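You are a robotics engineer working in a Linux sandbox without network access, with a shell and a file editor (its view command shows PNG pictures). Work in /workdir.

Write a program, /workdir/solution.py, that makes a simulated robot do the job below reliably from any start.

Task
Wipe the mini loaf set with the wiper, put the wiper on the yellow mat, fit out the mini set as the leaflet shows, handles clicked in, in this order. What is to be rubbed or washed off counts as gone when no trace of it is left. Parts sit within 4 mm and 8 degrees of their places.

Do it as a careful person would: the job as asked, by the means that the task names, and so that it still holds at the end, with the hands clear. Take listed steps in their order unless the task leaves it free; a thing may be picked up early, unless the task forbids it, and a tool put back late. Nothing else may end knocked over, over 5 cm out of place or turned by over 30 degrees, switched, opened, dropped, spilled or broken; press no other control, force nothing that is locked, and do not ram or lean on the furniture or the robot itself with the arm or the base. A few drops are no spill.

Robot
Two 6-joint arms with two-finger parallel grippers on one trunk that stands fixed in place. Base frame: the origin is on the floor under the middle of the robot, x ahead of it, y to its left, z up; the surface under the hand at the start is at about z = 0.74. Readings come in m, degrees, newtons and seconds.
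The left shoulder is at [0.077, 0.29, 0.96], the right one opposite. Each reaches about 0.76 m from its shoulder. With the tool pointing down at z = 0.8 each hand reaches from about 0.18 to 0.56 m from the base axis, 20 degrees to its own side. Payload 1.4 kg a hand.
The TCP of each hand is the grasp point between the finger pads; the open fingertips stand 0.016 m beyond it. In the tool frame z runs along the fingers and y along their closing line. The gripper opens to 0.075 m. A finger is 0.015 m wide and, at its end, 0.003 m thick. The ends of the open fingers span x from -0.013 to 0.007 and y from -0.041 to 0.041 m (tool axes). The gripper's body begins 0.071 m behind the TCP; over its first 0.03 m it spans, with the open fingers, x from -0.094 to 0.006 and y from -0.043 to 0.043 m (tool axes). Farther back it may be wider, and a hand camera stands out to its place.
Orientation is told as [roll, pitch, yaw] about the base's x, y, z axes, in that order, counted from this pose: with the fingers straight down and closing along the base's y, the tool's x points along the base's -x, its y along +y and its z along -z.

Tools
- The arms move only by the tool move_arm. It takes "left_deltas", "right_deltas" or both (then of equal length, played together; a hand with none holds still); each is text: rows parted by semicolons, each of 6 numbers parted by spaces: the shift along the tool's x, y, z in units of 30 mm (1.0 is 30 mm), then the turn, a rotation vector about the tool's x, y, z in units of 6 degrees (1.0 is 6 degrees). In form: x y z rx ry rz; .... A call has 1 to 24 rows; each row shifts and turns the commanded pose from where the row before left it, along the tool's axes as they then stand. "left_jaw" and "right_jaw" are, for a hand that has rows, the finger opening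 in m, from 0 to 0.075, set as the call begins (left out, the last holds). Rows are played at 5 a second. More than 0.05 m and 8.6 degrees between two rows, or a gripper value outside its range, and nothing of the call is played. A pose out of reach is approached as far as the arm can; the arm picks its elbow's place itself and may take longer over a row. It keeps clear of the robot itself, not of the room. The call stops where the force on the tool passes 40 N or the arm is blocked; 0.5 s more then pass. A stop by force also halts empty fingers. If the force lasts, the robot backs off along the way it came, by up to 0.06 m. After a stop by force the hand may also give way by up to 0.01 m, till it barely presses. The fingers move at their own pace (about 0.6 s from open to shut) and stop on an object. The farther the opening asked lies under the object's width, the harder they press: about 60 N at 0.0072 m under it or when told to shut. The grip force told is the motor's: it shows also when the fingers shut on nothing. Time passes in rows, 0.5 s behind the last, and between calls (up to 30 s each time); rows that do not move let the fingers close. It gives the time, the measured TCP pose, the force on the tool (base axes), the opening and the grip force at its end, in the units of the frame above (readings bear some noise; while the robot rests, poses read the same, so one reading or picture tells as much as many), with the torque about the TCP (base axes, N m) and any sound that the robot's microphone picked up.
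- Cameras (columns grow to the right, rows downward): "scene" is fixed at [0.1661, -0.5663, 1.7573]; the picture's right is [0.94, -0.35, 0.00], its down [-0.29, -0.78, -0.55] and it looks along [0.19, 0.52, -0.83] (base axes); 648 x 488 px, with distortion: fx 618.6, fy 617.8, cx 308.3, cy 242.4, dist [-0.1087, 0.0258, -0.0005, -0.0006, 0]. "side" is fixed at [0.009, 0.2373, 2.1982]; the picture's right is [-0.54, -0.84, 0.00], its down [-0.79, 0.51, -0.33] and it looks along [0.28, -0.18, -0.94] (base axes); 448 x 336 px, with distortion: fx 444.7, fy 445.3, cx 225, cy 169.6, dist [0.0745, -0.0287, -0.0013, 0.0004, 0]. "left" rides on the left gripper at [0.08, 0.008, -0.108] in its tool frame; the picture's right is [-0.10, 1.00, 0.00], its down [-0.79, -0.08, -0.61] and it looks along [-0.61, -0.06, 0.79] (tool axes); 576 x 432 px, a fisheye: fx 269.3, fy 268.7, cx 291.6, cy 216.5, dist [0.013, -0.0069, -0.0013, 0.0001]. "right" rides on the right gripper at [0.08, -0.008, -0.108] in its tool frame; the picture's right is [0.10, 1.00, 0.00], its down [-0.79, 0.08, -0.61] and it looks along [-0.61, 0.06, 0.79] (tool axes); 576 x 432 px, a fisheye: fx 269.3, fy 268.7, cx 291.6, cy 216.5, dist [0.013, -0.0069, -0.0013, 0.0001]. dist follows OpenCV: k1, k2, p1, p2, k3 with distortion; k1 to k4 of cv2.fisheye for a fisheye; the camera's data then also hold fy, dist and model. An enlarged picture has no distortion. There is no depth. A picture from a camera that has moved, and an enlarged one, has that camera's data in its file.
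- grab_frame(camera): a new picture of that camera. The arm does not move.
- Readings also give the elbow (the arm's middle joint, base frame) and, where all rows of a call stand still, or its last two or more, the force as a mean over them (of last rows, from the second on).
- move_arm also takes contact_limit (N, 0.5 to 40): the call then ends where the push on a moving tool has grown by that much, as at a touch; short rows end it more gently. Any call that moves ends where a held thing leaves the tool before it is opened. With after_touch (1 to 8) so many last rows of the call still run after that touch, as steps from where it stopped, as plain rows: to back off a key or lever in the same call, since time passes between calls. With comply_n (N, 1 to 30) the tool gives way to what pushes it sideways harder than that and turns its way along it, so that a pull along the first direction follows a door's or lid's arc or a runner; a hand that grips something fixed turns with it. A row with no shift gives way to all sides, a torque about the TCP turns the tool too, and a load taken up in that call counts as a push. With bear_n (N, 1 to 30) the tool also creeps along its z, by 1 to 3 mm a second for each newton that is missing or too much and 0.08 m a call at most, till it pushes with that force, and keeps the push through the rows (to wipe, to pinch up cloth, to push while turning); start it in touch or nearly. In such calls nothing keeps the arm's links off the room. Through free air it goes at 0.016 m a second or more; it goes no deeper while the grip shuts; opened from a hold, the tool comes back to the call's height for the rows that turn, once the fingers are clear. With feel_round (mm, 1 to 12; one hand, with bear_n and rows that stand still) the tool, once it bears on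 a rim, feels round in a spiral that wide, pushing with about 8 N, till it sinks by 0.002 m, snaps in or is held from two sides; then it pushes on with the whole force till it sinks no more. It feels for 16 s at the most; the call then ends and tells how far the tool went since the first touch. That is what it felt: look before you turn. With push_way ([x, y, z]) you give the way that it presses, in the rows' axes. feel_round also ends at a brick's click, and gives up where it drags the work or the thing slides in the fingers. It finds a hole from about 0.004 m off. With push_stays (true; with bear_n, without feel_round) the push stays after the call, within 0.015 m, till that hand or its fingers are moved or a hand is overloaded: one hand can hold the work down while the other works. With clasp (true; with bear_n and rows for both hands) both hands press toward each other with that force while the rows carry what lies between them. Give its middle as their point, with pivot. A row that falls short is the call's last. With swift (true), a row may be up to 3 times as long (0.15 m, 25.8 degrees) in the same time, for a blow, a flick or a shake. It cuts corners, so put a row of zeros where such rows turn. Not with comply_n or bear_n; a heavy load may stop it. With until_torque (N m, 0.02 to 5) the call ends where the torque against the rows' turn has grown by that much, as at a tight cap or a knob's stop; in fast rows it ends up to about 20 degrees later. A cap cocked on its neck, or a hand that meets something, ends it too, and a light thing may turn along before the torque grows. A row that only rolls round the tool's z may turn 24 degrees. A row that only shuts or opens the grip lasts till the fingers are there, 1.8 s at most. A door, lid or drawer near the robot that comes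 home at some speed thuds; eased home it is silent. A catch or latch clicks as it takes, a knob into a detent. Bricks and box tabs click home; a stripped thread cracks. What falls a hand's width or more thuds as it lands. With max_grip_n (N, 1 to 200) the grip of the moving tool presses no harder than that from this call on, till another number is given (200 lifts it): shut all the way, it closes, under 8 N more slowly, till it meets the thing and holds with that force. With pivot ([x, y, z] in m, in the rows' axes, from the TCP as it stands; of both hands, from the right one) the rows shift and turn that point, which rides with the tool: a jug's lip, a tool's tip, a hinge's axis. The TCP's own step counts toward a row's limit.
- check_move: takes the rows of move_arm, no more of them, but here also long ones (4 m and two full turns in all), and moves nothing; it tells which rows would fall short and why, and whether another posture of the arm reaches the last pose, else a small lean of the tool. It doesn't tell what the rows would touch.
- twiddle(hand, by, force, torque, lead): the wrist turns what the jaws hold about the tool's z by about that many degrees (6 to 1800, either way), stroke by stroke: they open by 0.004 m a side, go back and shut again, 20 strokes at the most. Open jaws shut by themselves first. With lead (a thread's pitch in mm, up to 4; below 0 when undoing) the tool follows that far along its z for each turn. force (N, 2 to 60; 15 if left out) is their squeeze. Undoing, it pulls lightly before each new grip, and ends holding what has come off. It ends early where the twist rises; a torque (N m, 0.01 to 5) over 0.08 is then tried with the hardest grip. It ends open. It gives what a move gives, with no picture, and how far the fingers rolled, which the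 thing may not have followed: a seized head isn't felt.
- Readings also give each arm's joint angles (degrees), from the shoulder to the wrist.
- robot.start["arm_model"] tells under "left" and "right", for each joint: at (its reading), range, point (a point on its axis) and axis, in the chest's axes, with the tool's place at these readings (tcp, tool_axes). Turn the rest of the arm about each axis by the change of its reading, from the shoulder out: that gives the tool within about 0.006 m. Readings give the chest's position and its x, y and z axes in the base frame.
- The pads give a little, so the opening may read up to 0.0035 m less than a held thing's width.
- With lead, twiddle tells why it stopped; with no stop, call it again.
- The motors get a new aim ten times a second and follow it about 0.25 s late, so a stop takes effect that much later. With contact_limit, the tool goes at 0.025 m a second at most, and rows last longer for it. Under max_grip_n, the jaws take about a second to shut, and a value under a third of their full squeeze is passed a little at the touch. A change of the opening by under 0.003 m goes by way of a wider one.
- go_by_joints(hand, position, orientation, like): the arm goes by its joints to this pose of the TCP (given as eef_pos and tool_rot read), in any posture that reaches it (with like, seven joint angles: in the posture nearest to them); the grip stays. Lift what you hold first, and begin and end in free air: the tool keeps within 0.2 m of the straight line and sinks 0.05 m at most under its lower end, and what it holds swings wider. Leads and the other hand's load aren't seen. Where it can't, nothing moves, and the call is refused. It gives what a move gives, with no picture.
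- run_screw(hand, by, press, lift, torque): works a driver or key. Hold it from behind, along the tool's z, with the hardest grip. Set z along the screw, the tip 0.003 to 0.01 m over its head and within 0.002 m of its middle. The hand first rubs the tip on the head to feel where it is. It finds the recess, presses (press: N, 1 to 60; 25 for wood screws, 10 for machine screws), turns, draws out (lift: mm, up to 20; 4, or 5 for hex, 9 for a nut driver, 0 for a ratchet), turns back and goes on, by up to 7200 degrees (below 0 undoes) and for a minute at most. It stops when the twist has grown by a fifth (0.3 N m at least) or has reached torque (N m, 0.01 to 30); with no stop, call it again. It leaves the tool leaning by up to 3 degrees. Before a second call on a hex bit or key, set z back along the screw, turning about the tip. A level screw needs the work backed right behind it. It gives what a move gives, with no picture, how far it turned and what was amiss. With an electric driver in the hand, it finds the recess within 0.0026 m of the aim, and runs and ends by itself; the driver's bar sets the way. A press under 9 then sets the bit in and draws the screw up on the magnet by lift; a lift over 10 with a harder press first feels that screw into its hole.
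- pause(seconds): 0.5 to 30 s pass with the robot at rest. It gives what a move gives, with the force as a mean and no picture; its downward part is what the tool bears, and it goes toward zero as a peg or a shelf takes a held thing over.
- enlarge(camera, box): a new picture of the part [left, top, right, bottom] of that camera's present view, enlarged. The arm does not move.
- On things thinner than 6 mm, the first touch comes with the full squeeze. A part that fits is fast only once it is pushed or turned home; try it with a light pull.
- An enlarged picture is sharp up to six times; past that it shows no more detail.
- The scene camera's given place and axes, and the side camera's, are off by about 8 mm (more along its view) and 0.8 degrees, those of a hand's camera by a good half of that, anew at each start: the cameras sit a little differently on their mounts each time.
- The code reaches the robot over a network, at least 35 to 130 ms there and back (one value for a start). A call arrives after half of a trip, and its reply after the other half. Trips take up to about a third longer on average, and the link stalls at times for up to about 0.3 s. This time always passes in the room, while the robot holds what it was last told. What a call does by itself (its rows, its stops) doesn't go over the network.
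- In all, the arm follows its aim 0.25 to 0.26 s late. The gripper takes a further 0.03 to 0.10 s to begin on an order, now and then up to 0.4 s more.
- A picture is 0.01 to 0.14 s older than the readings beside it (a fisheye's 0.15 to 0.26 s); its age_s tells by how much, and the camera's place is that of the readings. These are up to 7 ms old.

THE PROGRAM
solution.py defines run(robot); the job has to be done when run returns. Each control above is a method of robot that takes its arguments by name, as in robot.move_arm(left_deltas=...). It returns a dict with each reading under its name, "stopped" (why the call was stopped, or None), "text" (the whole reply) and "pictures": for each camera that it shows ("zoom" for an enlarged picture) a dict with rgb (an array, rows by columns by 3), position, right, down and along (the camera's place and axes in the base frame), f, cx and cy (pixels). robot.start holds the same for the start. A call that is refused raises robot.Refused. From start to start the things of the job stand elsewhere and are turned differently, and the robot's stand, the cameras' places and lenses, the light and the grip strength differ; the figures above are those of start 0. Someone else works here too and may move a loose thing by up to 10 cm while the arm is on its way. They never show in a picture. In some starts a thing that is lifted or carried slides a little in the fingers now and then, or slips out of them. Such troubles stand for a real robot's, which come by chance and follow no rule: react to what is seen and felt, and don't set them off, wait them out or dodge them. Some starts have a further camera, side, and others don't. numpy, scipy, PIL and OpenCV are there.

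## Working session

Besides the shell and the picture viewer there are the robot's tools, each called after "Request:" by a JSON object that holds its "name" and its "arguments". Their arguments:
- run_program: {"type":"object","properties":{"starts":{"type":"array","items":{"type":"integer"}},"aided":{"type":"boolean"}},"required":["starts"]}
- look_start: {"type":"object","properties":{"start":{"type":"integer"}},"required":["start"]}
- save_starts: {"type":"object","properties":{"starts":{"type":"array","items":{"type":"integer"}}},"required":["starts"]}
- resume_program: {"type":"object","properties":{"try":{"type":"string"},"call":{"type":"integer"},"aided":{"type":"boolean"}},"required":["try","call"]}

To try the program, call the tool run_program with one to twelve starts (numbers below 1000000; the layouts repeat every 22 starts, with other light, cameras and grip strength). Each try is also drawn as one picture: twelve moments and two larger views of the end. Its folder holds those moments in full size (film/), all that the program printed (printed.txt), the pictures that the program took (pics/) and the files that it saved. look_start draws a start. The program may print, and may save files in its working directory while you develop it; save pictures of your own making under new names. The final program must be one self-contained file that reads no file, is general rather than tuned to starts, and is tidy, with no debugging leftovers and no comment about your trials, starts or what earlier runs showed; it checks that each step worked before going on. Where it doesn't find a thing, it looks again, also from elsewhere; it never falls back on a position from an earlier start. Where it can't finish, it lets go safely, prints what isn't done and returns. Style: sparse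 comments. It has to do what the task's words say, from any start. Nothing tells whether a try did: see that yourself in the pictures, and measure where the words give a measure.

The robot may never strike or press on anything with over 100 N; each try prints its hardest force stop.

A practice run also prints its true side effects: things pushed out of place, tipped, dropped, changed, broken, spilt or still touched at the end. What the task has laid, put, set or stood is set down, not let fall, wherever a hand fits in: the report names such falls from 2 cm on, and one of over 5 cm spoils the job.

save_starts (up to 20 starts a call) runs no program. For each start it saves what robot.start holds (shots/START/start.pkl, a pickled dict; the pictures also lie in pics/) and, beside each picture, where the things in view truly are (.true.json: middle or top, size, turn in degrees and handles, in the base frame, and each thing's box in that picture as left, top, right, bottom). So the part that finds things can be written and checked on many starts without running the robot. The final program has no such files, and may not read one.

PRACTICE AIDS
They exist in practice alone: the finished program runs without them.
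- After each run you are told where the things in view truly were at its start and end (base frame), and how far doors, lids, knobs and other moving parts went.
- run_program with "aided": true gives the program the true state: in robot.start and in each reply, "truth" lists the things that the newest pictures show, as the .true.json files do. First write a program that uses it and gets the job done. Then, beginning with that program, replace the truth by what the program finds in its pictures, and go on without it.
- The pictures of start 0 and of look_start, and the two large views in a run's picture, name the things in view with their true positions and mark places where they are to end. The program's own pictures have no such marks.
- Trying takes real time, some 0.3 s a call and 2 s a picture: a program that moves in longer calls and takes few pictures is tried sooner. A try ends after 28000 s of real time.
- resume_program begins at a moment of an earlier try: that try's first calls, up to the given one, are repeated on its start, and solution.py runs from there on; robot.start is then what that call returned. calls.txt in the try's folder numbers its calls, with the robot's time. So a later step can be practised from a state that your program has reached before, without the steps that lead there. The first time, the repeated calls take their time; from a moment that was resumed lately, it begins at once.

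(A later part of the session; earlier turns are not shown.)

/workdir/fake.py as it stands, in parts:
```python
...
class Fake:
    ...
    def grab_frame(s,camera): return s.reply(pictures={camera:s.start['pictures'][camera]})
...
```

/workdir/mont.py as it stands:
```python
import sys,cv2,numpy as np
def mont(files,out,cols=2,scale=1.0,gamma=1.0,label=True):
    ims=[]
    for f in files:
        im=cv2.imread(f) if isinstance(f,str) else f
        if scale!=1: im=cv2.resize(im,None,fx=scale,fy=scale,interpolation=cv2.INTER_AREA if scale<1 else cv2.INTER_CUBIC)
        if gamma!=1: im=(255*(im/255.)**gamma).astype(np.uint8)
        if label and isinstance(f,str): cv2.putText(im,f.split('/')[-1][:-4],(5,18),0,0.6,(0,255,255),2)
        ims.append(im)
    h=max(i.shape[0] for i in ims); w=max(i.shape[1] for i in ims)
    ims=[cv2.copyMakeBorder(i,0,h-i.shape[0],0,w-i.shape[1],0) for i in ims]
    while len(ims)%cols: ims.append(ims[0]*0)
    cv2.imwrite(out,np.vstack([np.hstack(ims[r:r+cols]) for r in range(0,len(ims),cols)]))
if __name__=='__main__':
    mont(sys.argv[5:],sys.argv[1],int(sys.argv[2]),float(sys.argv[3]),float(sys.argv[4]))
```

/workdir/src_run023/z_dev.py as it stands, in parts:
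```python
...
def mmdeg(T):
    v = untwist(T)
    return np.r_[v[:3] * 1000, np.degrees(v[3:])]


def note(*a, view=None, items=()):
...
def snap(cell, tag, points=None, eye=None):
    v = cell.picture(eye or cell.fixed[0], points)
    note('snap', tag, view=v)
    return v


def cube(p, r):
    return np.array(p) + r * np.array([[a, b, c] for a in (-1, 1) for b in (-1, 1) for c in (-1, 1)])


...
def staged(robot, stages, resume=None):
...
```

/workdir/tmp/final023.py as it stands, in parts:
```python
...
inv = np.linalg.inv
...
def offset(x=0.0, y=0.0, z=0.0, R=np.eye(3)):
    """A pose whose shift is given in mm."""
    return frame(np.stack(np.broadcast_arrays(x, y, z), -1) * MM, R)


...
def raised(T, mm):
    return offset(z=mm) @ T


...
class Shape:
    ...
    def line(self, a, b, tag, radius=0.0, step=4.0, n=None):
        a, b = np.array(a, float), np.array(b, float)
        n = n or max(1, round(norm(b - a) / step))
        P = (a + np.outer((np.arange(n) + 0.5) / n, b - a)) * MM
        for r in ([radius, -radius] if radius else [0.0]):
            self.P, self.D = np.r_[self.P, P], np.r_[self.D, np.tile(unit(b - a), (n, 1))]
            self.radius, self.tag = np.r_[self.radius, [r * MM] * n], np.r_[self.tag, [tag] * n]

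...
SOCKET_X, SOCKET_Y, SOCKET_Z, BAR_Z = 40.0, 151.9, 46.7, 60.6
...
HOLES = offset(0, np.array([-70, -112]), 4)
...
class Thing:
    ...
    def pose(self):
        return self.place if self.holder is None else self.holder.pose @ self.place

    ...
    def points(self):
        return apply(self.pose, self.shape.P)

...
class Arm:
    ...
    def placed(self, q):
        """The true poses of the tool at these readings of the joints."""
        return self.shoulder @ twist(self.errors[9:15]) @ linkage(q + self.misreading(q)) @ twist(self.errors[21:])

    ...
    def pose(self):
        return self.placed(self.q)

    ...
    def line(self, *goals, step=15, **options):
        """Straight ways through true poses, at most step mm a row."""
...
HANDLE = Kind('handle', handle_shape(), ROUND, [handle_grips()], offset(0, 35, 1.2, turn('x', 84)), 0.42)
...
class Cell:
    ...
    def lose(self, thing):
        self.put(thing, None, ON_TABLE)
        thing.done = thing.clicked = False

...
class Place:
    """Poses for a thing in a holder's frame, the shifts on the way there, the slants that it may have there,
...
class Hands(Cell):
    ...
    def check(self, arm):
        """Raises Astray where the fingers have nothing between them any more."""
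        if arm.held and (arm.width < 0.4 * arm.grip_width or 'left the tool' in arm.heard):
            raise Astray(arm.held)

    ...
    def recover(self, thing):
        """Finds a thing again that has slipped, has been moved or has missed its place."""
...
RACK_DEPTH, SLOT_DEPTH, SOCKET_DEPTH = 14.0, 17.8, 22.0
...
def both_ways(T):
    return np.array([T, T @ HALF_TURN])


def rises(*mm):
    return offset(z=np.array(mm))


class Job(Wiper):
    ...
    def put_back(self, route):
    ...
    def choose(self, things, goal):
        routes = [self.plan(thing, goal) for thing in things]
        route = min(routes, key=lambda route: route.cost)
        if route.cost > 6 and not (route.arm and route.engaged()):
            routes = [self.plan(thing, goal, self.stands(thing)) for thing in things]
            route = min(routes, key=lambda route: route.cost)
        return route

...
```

View /workdir/tmp/m.png

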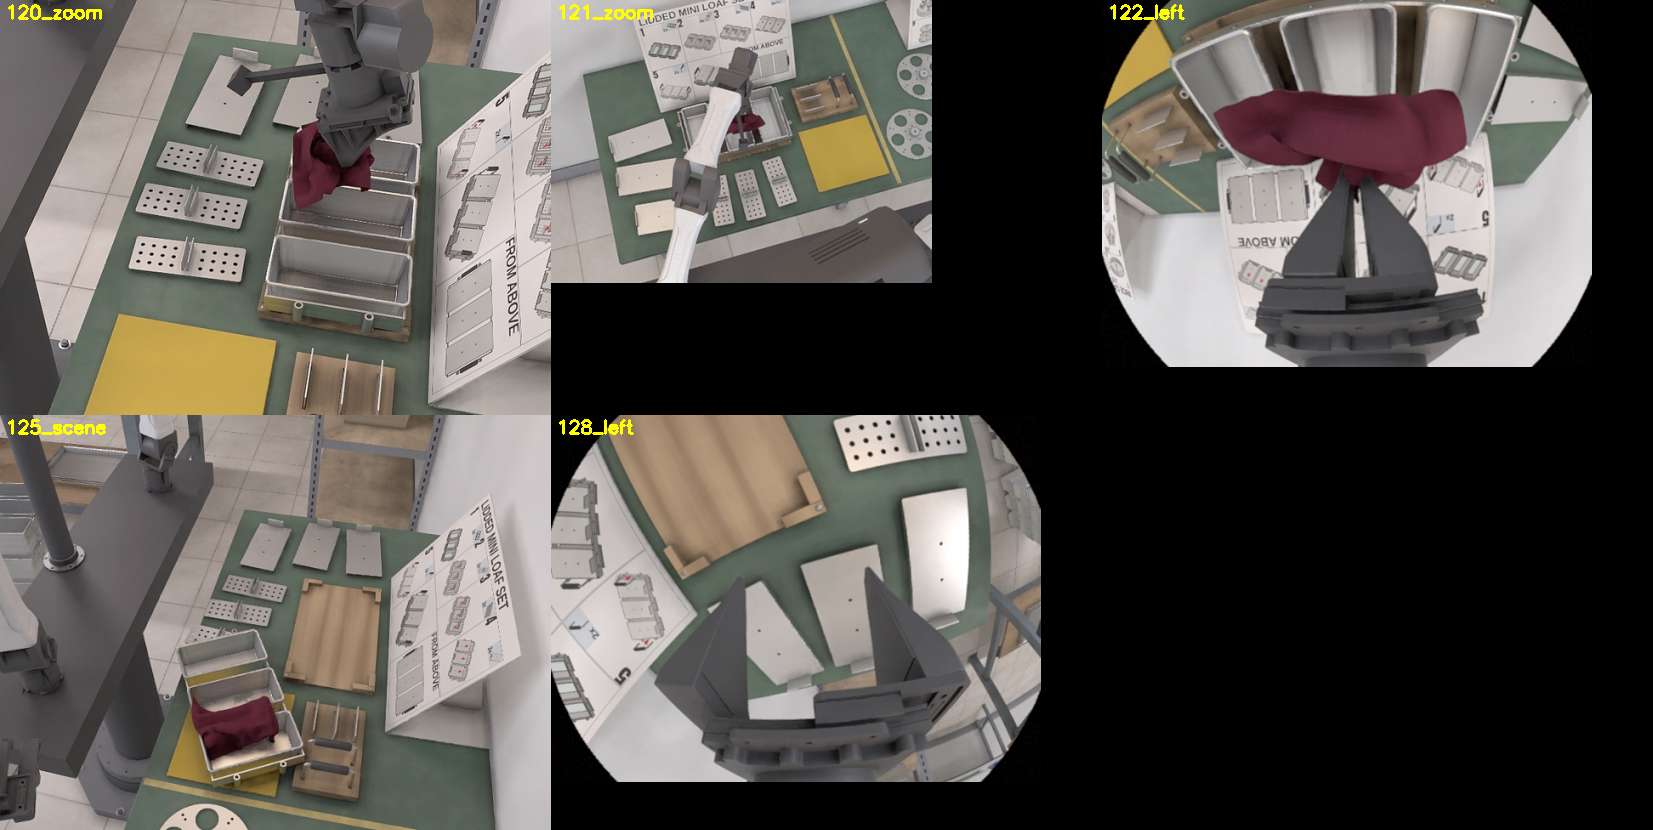

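```bash
cd /workdir; cat > solution.py <<'E'
import numpy as np
def run(robot):
    robot.grab_frame(camera='scene')
E
```

```text
(no output)
```

Request:
{"name": "resume_program", "arguments": {"try": "023_start48", "call": 94}}

```text
start 48: the program ran to its end; ended at 298 s after 1 calls; force stops 0; side effects: none; picture: runs/026_start48/film.png
truly, at the start (base frame, m): wiper middle [0.384, -0.266, 0.751]; mini loaf set middle [0.54, 0.01, 0.772], turned -90.0 degrees; yellow mat top [0.385, -0.268, 0.744], turned -90.0 degrees; pierced false floor middle [0.343, 0.106, 0.752], turned -95.0 degrees; tin divider middle [0.522, -0.224, 0.764], turned -90.0 degrees; mini sliding lid middle [0.342, 0.256, 0.755], turned 174.0 degrees; pierced false floor middle [0.336, 0.023, 0.752], turned -91.0 degrees; tin divider middle [0.56, -0.224, 0.764], turned -90.0 degrees; mini sliding lid middle [0.465, 0.285, 0.755], turned 174.0 degrees; pierced false floor middle [0.352, -0.066, 0.752], turned -87.0 degrees; tin divider middle [0.598, -0.224, 0.764], turned -90.0 degrees; mini sliding lid middle [0.581, 0.284, 0.755], turned -176.0 degrees; carrying handle middle [0.56, -0.294, 0.778], turned -90.0 degrees; carrying handle middle [0.56, -0.336, 0.778], turned -90.0 degrees; five-hole plate middle [0.385, -0.485, 0.748], turned -65.0 degrees; red spacer middle [0.325, -0.615, 0.752], turned 180.0 degrees
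truly, at the end (base frame, m): wiper middle [0.382, -0.241, 0.755]; mini loaf set middle [0.538, 0.012, 0.772], turned -90.0 degrees; yellow mat top [0.385, -0.268, 0.744], turned -90.0 degrees; pierced false floor middle [0.343, 0.106, 0.752], turned -95.0 degrees; tin divider middle [0.522, -0.224, 0.764], turned -90.0 degrees; mini sliding lid middle [0.342, 0.256, 0.755], turned 174.0 degrees; pierced false floor middle [0.336, 0.023, 0.752], turned -91.0 degrees; tin divider middle [0.56, -0.224, 0.764], turned -90.0 degrees; mini sliding lid middle [0.465, 0.285, 0.755], turned 174.0 degrees; pierced false floor middle [0.352, -0.066, 0.752], turned -87.0 degrees; tin divider middle [0.598, -0.224, 0.764], turned -90.0 degrees; mini sliding lid middle [0.581, 0.284, 0.755], turned -176.0 degrees; carrying handle middle [0.56, -0.294, 0.778], turned -90.0 degrees; carrying handle middle [0.56, -0.336, 0.778], turned -90.0 degrees; red spacer middle [0.325, -0.615, 0.752], turned 180.0 degrees; five-hole plate middle [0.385, -0.485, 0.748], turned -65.0 degrees
```

```bash
cd /workdir; cp tmp/final023.py solution.py; diff <(head -94 runs/023_start48/calls.txt) <(head -94 runs/026_start48/calls.txt) | head -20; ls runs/026_start48 runs/026_start48/film
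```

```text
87,94c87,94
< 87 280.8 s move_arm
< 88 283.4 s move_arm
< 89 287.9 s move_arm
< 90 289.7 s move_arm
< 91 291.3 s move_arm
< 92 293.1 s move_arm
< 93 298.7 s move_arm
< 94 301.5 s move_arm
---
> 87 276.6 s move_arm
> 88 279.2 s move_arm
> 89 283.8 s move_arm
> 90 285.6 s move_arm
> 91 287.1 s move_arm
> 92 289.1 s move_arm
> 93 294.6 s move_arm
> 94 297.5 s move_arm
runs/026_start48:
calls.txt
film
film.png
pics
printed.txt
solution.py

runs/026_start48/film:
00_274s.png
01_274s.png
02_289s.png
03_289s.png
04_289s.png
05_289s.png
06_298s.png
07_298s.png
08_298s.png
09_298s.png
10_298s.png
11_298s.png
```

```bash
cd /workdir && for s in 53 54; do tail -42 runs/023_start$s/calls.txt | awk '{printf "%s:%s:%s ",$1,$2,substr($4,1,4)}'; echo; ls runs/023_start$s/pics/*.png | sort -t/ -k4 -n | tail -12 | xargs -n1 basename | tr '\n' ' '; echo; done; python3 mont.py tmp/m.png 4 0.68 0.7 $(ls runs/023_start53/pics/*.png | sort -t/ -k4 -n | tail -8) $(ls runs/023_start54/pics/*.png | sort -t/ -k4 -n | tail -8)
```

```text
433:806.7:move 434:809.4:move 435:810.5:paus 436:810.6:grab 437:811.7:enla 438:814.7:move 439:818.2:move 440:819.0:move 441:820.0:move 442:821.7:move 443:822.8:paus 444:822.9:grab 445:824.0:enla 446:829.6:move 447:830.8:paus 448:830.9:grab 449:832.1:enla 450:834.2:move 451:835.0:move 452:836.1:move 453:836.9:move 454:837.8:move 455:838.8:move 456:840.1:move 457:841.1:move 458:842.4:move 459:844.1:move 460:850.2:move 461:852.5:move 462:858.0:move 463:858.8:move 464:860.0:paus 465:860.1:grab 466:866.0:move 467:867.2:paus 468:867.3:grab 469:891.9:move 470:893.0:paus 471:893.1:grab 472:919.0:grab 473:920.1:enla 474:925.1:move 
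477_zoom.png 483_left.png 484_zoom.png 491_left.png 492_zoom.png 496_left.png 497_zoom.png 513_right.png 516_right.png 520_right.png 521_right.png 522_zoom.png 
455:829.8:move 456:831.1:move 457:833.8:move 458:834.9:paus 459:834.9:grab 460:836.1:enla 461:839.1:move 462:842.5:move 463:843.3:move 464:844.3:move 465:845.9:move 466:847.0:paus 467:847.1:grab 468:848.1:enla 469:854.0:move 470:855.1:paus 471:855.2:grab 472:856.3:enla 473:858.6:move 474:859.4:move 475:860.4:move 476:861.4:move 477:862.6:move 478:863.6:move 479:864.8:move 480:866.1:move 481:867.5:move 482:868.9:go_b 483:873.5:move 484:874.6:paus 485:874.7:grab 486:880.9:move 487:881.8:move 488:882.9:paus 489:883.0:grab 490:907.5:move 491:908.6:paus 492:908.7:grab 493:940.8:move 494:941.9:paus 495:942.0:grab 496:944.5:enla 
501_zoom.png 507_right.png 508_zoom.png 515_right.png 516_zoom.png 519_right.png 520_zoom.png 534_right.png 538_right.png 542_right.png 545_scene.png 546_zoom.png 
```

View /workdir/tmp/m.png

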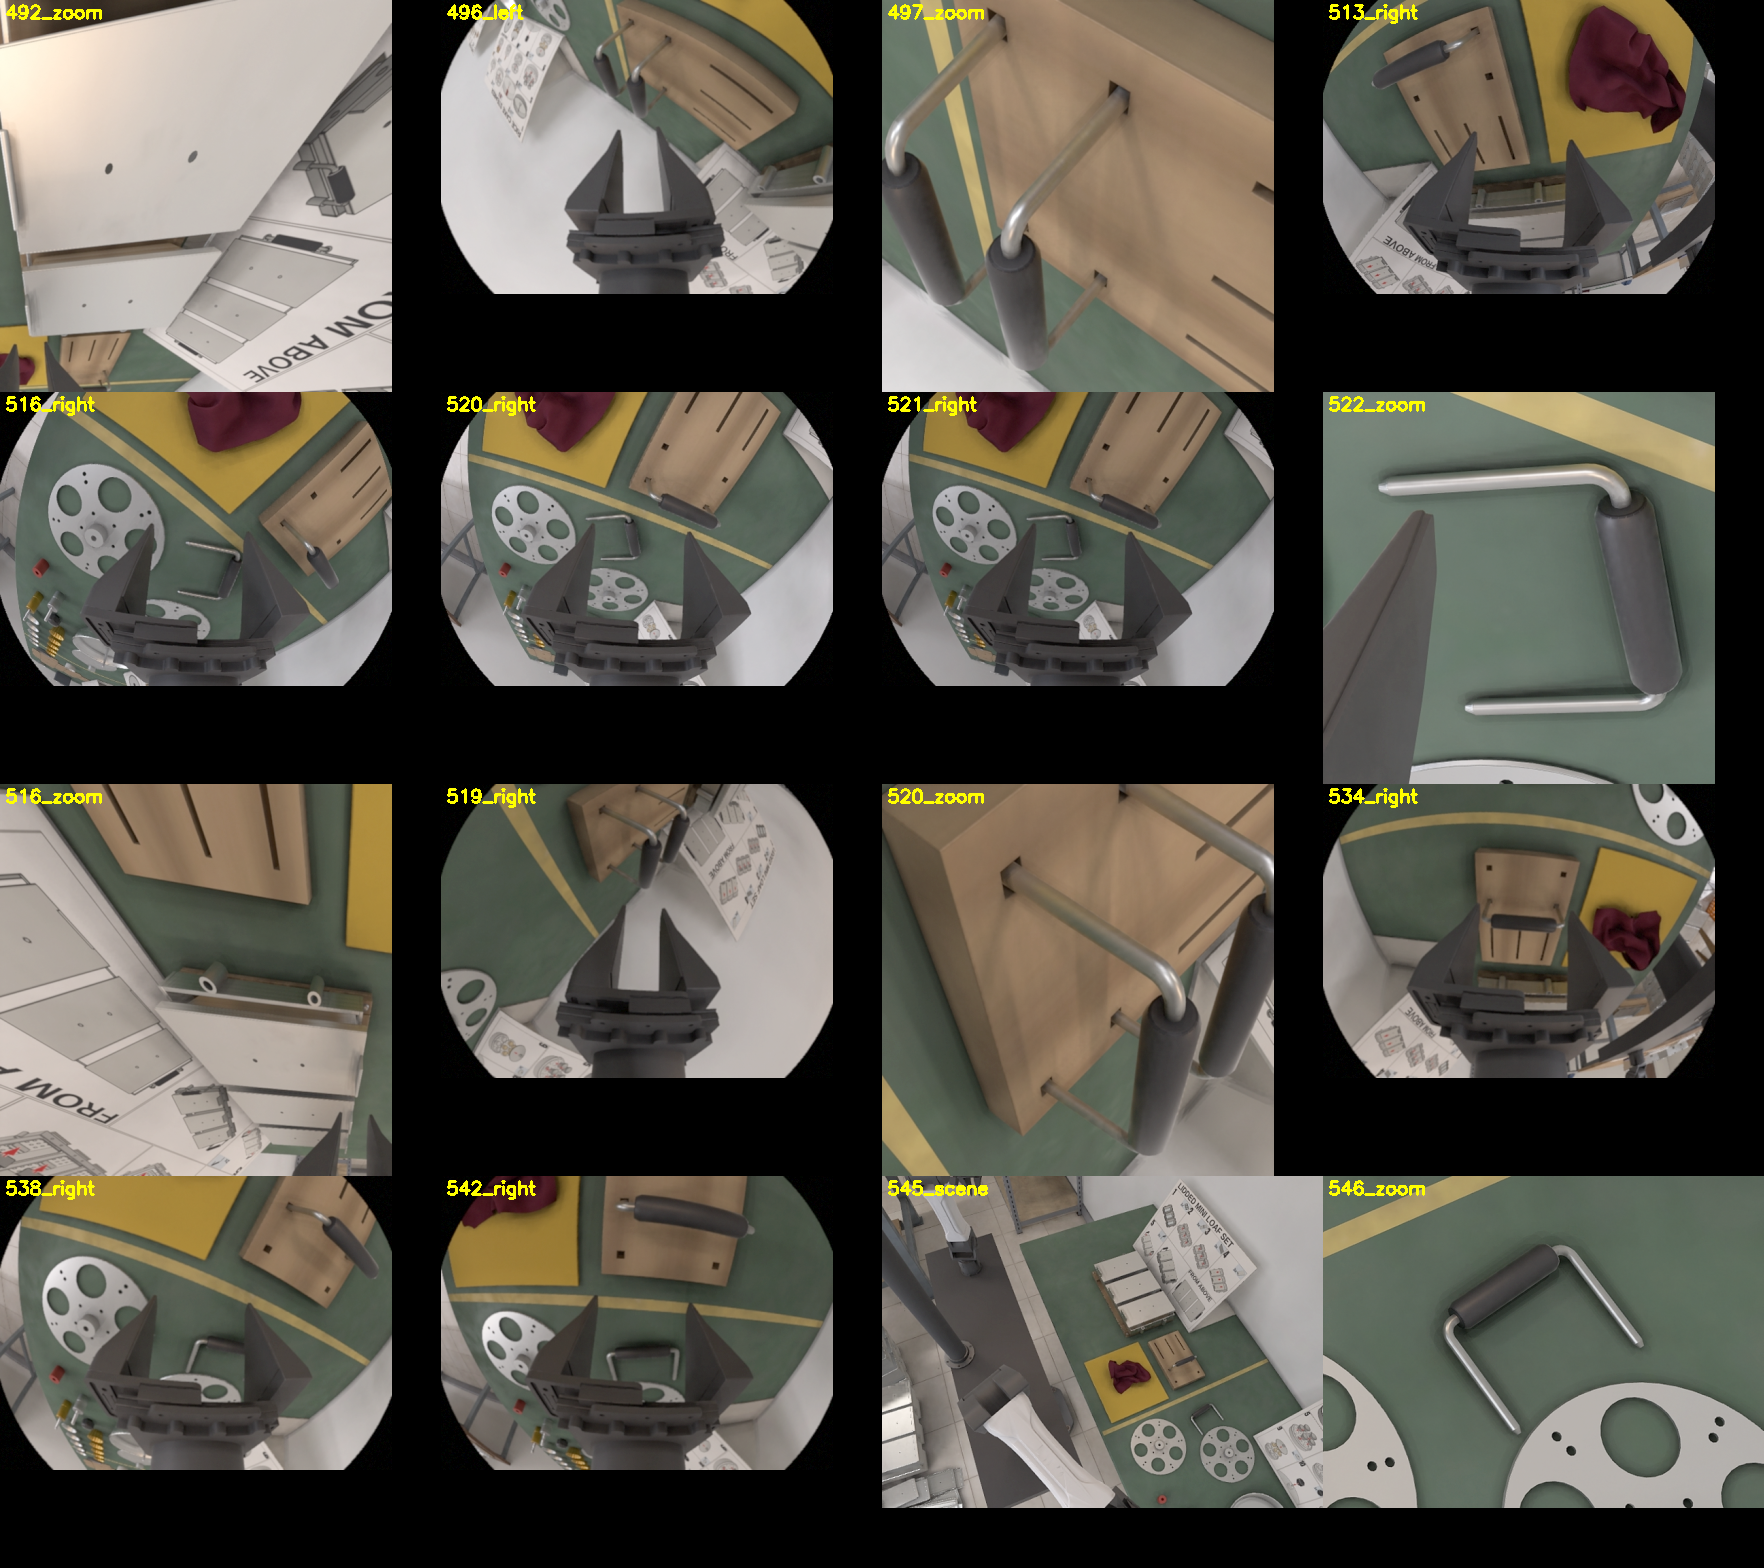

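```bash
cd /workdir && cat > w/r3.py <<'E'


def run(robot):
    grasp = Job.grasp
    def new(self, route):
        r = grasp(self, route)
        if r:
            snap(self, 'held', route.thing.points(), route.arm)
        return r
    Job.grasp = new
    staged(robot, ['survey', lambda job: setattr(job, 'dividers', [job.lose(d) or d for d in job.dividers[:0]]), 'fit_handles', 'withdraw'])
E
./mk w/r3.py
```

```text
2164 solution.py
```

Request:
{"name": "run_program", "arguments": {"starts": [53,54]}}

```text
start 53: the program ran to its end; ended at 170 s after 93 calls; force stops 0; side effects: none; picture: runs/027_start53/film.png
truly, at the start (base frame, m): wiper middle [0.384, -0.166, 0.751]; mini loaf set middle [0.54, 0.11, 0.772], turned -90.0 degrees; yellow mat top [0.385, -0.168, 0.744], turned -90.0 degrees; pierced false floor middle [0.36, 0.223, 0.752], turned -91.0 degrees; tin divider middle [0.522, -0.124, 0.764], turned -90.0 degrees; mini sliding lid middle [0.304, 0.361, 0.755], turned 176.0 degrees; pierced false floor middle [0.358, 0.13, 0.752], turned -95.0 degrees; tin divider middle [0.56, -0.124, 0.764], turned -90.0 degrees; mini sliding lid middle [0.425, 0.396, 0.755], turned -180.0 degrees; pierced false floor middle [0.348, -0.007, 0.754], turned 124.0 degrees; tin divider middle [0.598, -0.124, 0.764], turned -90.0 degrees; mini sliding lid middle [0.692, 0.405, 0.755], turned 108.0 degrees; carrying handle middle [0.56, -0.194, 0.778], turned -90.0 degrees; carrying handle middle [0.56, -0.236, 0.778], turned -90.0 degrees; red spacer middle [0.325, -0.515, 0.752], turned 180.0 degrees; five-hole plate middle [0.385, -0.385, 0.748], turned -65.0 degrees
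truly, at the end (base frame, m): wiper middle [0.384, -0.166, 0.751]; mini loaf set middle [0.539, 0.11, 0.772], turned -90.0 degrees; yellow mat top [0.385, -0.168, 0.744], turned -90.0 degrees; pierced false floor middle [0.36, 0.223, 0.752], turned -91.0 degrees; tin divider middle [0.522, -0.124, 0.764], turned -90.0 degrees; mini sliding lid middle [0.304, 0.361, 0.755], turned 176.0 degrees; pierced false floor middle [0.358, 0.13, 0.752], turned -95.0 degrees; tin divider middle [0.56, -0.124, 0.764], turned -90.0 degrees; mini sliding lid middle [0.425, 0.396, 0.755], turned -180.0 degrees; pierced false floor middle [0.348, -0.007, 0.754], turned 124.0 degrees; tin divider middle [0.598, -0.124, 0.764], turned -90.0 degrees; mini sliding lid middle [0.692, 0.405, 0.755], turned 108.0 degrees; carrying handle middle [0.539, 0.262, 0.798], turned -90.0 degrees; carrying handle middle [0.54, -0.042, 0.798], turned -90.0 degrees; red spacer middle [0.325, -0.515, 0.752], turned 180.0 degrees; short silver post middle [0.37, -0.575, 0.771], turned 180.0 degrees
END withdraw

start 54: the program ran to its end; ended at 160 s after 96 calls; force stops 0; side effects: none; picture: runs/027_start54/film.png
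truly, at the start (base frame, m): wiper middle [0.384, -0.216, 0.751]; mini loaf set middle [0.54, 0.06, 0.772], turned -90.0 degrees; yellow mat top [0.385, -0.218, 0.744], turned -90.0 degrees; pierced false floor middle [0.362, 0.168, 0.752], turned -87.0 degrees; tin divider middle [0.522, -0.174, 0.764], turned -90.0 degrees; mini sliding lid middle [0.33, 0.353, 0.755], turned 176.0 degrees; pierced false floor middle [0.359, 0.077, 0.752], turned -79.0 degrees; tin divider middle [0.56, -0.174, 0.764], turned -90.0 degrees; mini sliding lid middle [0.448, 0.325, 0.755], turned -174.0 degrees; pierced false floor middle [0.346, -0.026, 0.752], turned -85.0 degrees; tin divider middle [0.598, -0.174, 0.764], turned -90.0 degrees; mini sliding lid middle [0.564, 0.34, 0.755], turned -175.0 degrees; carrying handle middle [0.56, -0.244, 0.778], turned -90.0 degrees; carrying handle middle [0.56, -0.286, 0.778], turned -90.0 degrees; red spacer middle [0.325, -0.565, 0.752], turned 180.0 degrees; five-hole plate middle [0.385, -0.435, 0.748], turned -65.0 degrees
truly, at the end (base frame, m): wiper middle [0.384, -0.216, 0.751]; mini loaf set middle [0.54, 0.059, 0.772], turned -90.0 degrees; yellow mat top [0.385, -0.218, 0.744], turned -90.0 degrees; pierced false floor middle [0.362, 0.168, 0.752], turned -87.0 degrees; tin divider middle [0.522, -0.174, 0.764], turned -90.0 degrees; mini sliding lid middle [0.33, 0.353, 0.755], turned 176.0 degrees; pierced false floor middle [0.359, 0.077, 0.752], turned -79.0 degrees; tin divider middle [0.56, -0.174, 0.764], turned -90.0 degrees; mini sliding lid middle [0.448, 0.325, 0.755], turned -174.0 degrees; pierced false floor middle [0.346, -0.026, 0.752], turned -85.0 degrees; tin divider middle [0.598, -0.174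, 0.764], turned -90.0 degrees; mini sliding lid middle [0.564, 0.34, 0.755], turned -175.0 degrees; carrying handle middle [0.541, -0.093, 0.798], turned -90.0 degrees; carrying handle middle [0.539, 0.211, 0.798], turned -90.0 degrees; red spacer middle [0.325, -0.565, 0.752], turned 180.0 degrees; short silver post middle [0.37, -0.625, 0.771], turned 180.0 degrees
END withdraw
```

```bash
cd /workdir; for s in 53 54; do HIDE='travel|overlook|trace|loaf set|CHECK' ./lg 27 $s 'ROUTE' | head -44; echo; done
```

```text
26 69s ROUTE handle left [2.1, 4.3] direct from [ 560.1  -192.89  743.83] -1 tip [-1.41 -7.07 53.53] dir [ 0.62 -0.56 -0.56] slant 0 0 to [  0.  151.9  24.7] 0
32 87s see left w rack s 0.75 t 0.75 n 92 off 2.0 [ 0.   0.5  0.4 -0.2 -0.1  0.6] [v032_36]
32 87s see left w handle s 0.49 t 0.49 n 85 off 1.8 [-0.7 -0.7  0.4 -2.6 -0.4 -0.1] [v032_37]
33 87s see left z handle s 0.57 t 0.57 n 84 off 1.9 [-0.2 -0.6 -0.2 -0.7 -0.1  0.1] [v033_38]
36 93s grip at [-0.73  1.01  0.87 -0.03 -0.42 -0.05] [-5.9  4.   1.1]
37 94s shut handle 0.014 [ 0.06 -0.03  0.8   0.21 -0.24 -0.16]
39 95s snap held [v039_39]
44 103s see left w handle s 0.62 t 0.62 n 84 off 2.8 [-2.3 -2.1 -2.1  0.1  2.6 -2.9] [v044_41]
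45 103s see left z handle s 0.62 t 0.62 n 84 off 1.8 [ 0.9 -0.2 -0.3 -0.  -0.3  0. ] [v045_42]
49 108s see left z handle s 0.68 t 0.68 n 86 off 0.3 [ 0.1 -0.  -0.1  0.1 -0.  -0.1] [v049_43]
50 111s lower handle 26.0 [ 1.56  0.58 26.16] [0.4 0.2 0.6]
51 112s lower handle 23.5 [-1.68 -0.6  22.75] [ 0.3  0.  -0.4]
52 113s press handle 10.0 0.0 [ 1.23  0.16 12.54] [0.8 0.  0. ]
53 114s press handle -2 0.0 [ 1.4   0.11 -1.02] [ 1.1 -0.7  0.5]
54 115s press handle -2 3 [ 0.39  0.52 -2.15] [-1.  -0.9  1.6]
55 116s TEXT ['heard: snap']
55 116s press handle -2 6 [-0.11  1.92 -4.  ] [ 3.2 -1.2  1. ]
60 120s see left w handle s 0.60 t 0.60 n 72 off 2.9 [ 0.3  0.1 -2.7  0.4 -0.3  0.4] [v060_46]
61 120s see left z handle s 0.63 t 0.63 n 74 off 1.7 [-0.8  0.8 -0.3  0.3  0.  -0.2] [v061_47]
61 120s SITS handle [-0.54  0.72 -1.6   0.7  -0.25  0.15]
61 120s ROUTE handle right [0.1] direct from [ 559.45 -235.3   743.76] 0 tip [ 5.85  3.42 51.2 ] dir [ 0.47  0.3  -0.83] slant 0 0 to [   0.  -151.9   24.7] 0
65 132s see right w rack s 0.86 t 0.86 n 98 off 1.8 [-0.6  0.8 -1.1  0.   0.   0.3] [v065_49]
65 132s see right w handle s 0.60 t 0.60 n 82 off 2.4 [-0.1 -1.8  0.1 -3.5 -0.2  0.4] [v065_50]
66 132s see right z handle s 0.68 t 0.68 n 82 off 2.1 [-0.5 -0.9  0.1 -0.  -0.2 -0.1] [v066_51]
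68 137s grip at [-0.89 -0.69 -1.22  0.11  0.23 -0.02] [ 1.2 -0.7  0.7]
69 139s shut handle 0.0136 [ 0.83 -1.34  0.7   0.11  0.23 -0.02]
71 140s snap held [v071_52]
76 146s see right w handle s 0.60 t 0.60 n 80 off 1.5 [ 2.4  1.7 -0.8  1.2 -1.1 -0. ] [v076_54]
77 146s see right z handle s 0.70 t 0.70 n 81 off 4.0 [-1.   0.2  1.   0.4  0.8  0. ] [v077_55]
81 151s see right z handle s 0.69 t 0.69 n 81 off 0.8 [-0.5  0.   0.4  0.2  0.1 -0. ] [v081_56]
82 154s lower handle 26.0 [-1.43 -1.04 23.93] [ 3.2  1.3 -0.6]
83 154s lower handle 23.5 [ 1.11 -0.58 25.31] [-2.5 -1.5 -1.2]
84 156s press handle 10.0 0.0 [ 1.13  0.09 13.39] [-0.4  0.3  0.1]
85 157s press handle -2 0.0 [ 1.    0.14 -0.01] [ 0.6  0.1 -0.4]
86 158s TEXT ['heard: snap']
86 158s press handle -2 3 [-0.12  0.11 -3.17] [ 0.7 -0.4  5.3]
91 162s see right w handle s 0.58 t 0.58 n 69 off 2.4 [-1.8 -0.  -1.6  0.8  0.7 -0.2] [v091_59]
92 162s see right z handle s 0.58 t 0.58 n 69 off 4.8 [ 0.8 -0.1 -0.3 -1.  -0.9  0.6] [v092_60]
92 162s SITS handle [-0.73 -0.18 -1.07 -0.22 -0.14  0.31]

26 69s ROUTE handle right [4.9, 2.3] direct from [ 566.62 -278.07  744.01] 0 tip [ 8.59  8.19 54.86] dir [ 0.62  0.65 -0.45] slant 0 0 to [  0.  151.9  24.7] 0
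29 76s see right w rack s 0.81 t 0.81 n 60 off 2.1 [-0.  -0.4 -0.4  0.2 -0.4  0.4] [v029_36]
29 76s see right w handle s 0.52 t 0.52 n 83 off 2.6 [ 1.5 -1.3 -0.9 -3.3 -0.2 -0.2] [v029_37]
30 76s see right z handle s 0.58 t 0.58 n 85 off 1.9 [-0.4 -0.6  0.2  0.5 -0.3  0.3] [v030_38]
34 83s grip at [ 0.02  0.25  1.19 -0.1  -0.34  0.21] [0.1 0.7 0.2]
35 84s shut handle 0.0137 [ 0.94 -0.42  1.1   0.17 -0.11  0.41]
37 85s snap held [v037_39]
42 93s see right w handle s 0.66 t 0.66 n 92 off 1.2 [ 1.  -0.6  0.5 -0.7 -0.1  0.2] [v042_41]
43 93s see right z handle s 0.64 t 0.64 n 92 off 2.0 [-0.7 -0.1  0.1  0.1 -0.4  0.2] [v043_42]
47 99s see right z handle s 0.63 t 0.63 n 92 off 0.7 [-0.2 -0.1  0.1 -0.1 -0.1  0.1] [v047_43]
48 101s lower handle 26.0 [-0.23  1.2  27.09] [-3.  -1.9  0. ]
49 102s lower handle 23.5 [-0.31  1.06 25.02] [-1.7 -1.9  0.9]
50 103s press handle 10.0 0.0 [ 1.87  2.45 19.33] [-1.  -1.3  1.2]
54 106s see right z handle s 0.66 t 0.66 n 92 off 0.3 [ 0.2 -0.  -0.  -0.1  0.  -0. ] [v054_45]
55 108s lower handle 26.0 [-0.01 -0.01 26.78] [-4.8 -3.7  0.3]
56 109s lower handle 23.5 [ 0.   -1.15 23.67] [ 0.8  1.9 -1.1]
57 110s press handle 10.0 0.0 [ 1.79  0.84 13.26] [-1.9 -1.5  0.3]
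58 112s press handle -2 0.0 [2.13 0.41 1.87] [-1.2 -1.2  0.1]
59 112s TEXT ['heard: snap']
59 112s press handle -2 3 [ 0.41 -1.05 -3.64] [2.6 2.4 2.1]
64 117s see right w handle s 0.64 t 0.64 n 75 off 2.5 [ 0.2 -1.4 -2.  -0.5 -0.7  0.5] [v064_48]
65 117s see right z handle s 0.60 t 0.60 n 75 off 1.7 [ 0.  -0.1 -0.8  0.1 -0.2 -0.1] [v065_49]
65 117s SITS handle [ 0.19 -1.11 -1.47 -0.32 -0.8   0.41]
65 117s ROUTE handle right [0.1] direct from [ 567.14 -236.39  743.9 ] 0 tip [ 5.85  3.42 51.2 ] dir [ 0.47  0.3  -0.83] slant 0 0 to [   0.  -151.9   24.7] 0
68 124s see right w rack s 0.82 t 0.82 n 88 off 1.8 [-1.1  0.2  0.1  0.1 -0.1  0.3] [v068_51]
68 124s see right w handle s 0.60 t 0.60 n 83 off 2.6 [-0.1 -1.6  0.1 -3.5 -0.5  0.5] [v068_52]
69 124s see right z handle s 0.61 t 0.61 n 81 off 1.8 [-0.1 -0.6 -0.4 -0.  -0.2 -0.1] [v069_53]
71 129s grip at [ 0.88  1.13  0.92 -0.12  0.09  0.09] [ 3.2  0.1 -0.7]
72 130s shut handle 0.0142 [1.85 0.63 1.89 0.09 0.18 0.12]
74 131s snap held [v074_54]
79 136s see right w handle s 0.59 t 0.59 n 84 off 1.3 [-0.3 -2.1  0.5 -2.2  0.1  0.2] [v079_56]
80 136s see right z handle s 0.63 t 0.63 n 84 off 1.7 [ 0.5  0.5 -0.5  0.3 -0.2 -0.1] [v080_57]
84 142s see right z handle s 0.63 t 0.63 n 84 off 0.4 [-0.2  0.   0.2  0.2  0.  -0. ] [v084_58]
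85 144s lower handle 26.0 [ 1.18 -0.52 26.89] [-1.3  0.6  0.3]
86 145s lower handle 23.5 [ 0.11 -0.6  24.26] [ 0.2 -0.3  0.4]
87 146s press handle 10.0 0.0 [ 0.49  0.62 10.85] [ 0.9  0.  -0.3]
88 147s press handle -2 0.0 [ 0.31  0.41 -1.17] [-0.5  0.2  1. ]
89 148s TEXT ['heard: snap']
89 148s press handle -2 3 [-0.06 -0.19 -2.66] [-3.2 -1.   2.1]
94 153s see right w handle s 0.54 t 0.54 n 71 off 1.5 [-1.  -0.6 -0.6 -0.2 -0.1  1.2] [v094_61]
95 153s see right z handle s 0.61 t 0.61 n 71 off 2.6 [-0.7 -0.7 -0.2 -0.2  0.1 -0.5] [v095_62]
95 153s SITS handle [-1.29 -1.09 -0.45 -0.43  0.04  0.71]
```

```bash
cd /workdir && cat > w/r3.py <<'E'


def stress(job):
    for d in job.dividers:
        d.done = True
    end = Place(job.set, both_ways(offset(0, SOCKET_Y, SOCKET_Z - SOCKET_DEPTH)), rises(0, 22, 48), depth=SOCKET_DEPTH)
    job.seats[HANDLE] = [Place(job.rack, both_ways(T), depth=RACK_DEPTH) for T in HOLES]
    for i in range(9):
        route = job.choose(job.handles, end)
        arm = route.arm
        try:
            if job.grasp(route):
                start = arm.placed(arm.meant)
                for z, step in ((22, 8), (50, 15)):
                    arm.line(raised(start, z), step=step)
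                    note('LIFT', z, arm.width, arm.force, mmdeg(inv(raised(start, z)) @ arm.pose))
                    job.check(arm)
                job.put_back(route)
        except Astray as a:
            snap(job, 'astray', cube(job.rack.pose[:3, 3] + [0, -0.1, 0], 0.1))
            job.recover(a.thing)


def run(robot):
    staged(robot, ['survey', stress, 'withdraw'])
E
./mk w/r3.py
```

```text
2178 solution.py
```

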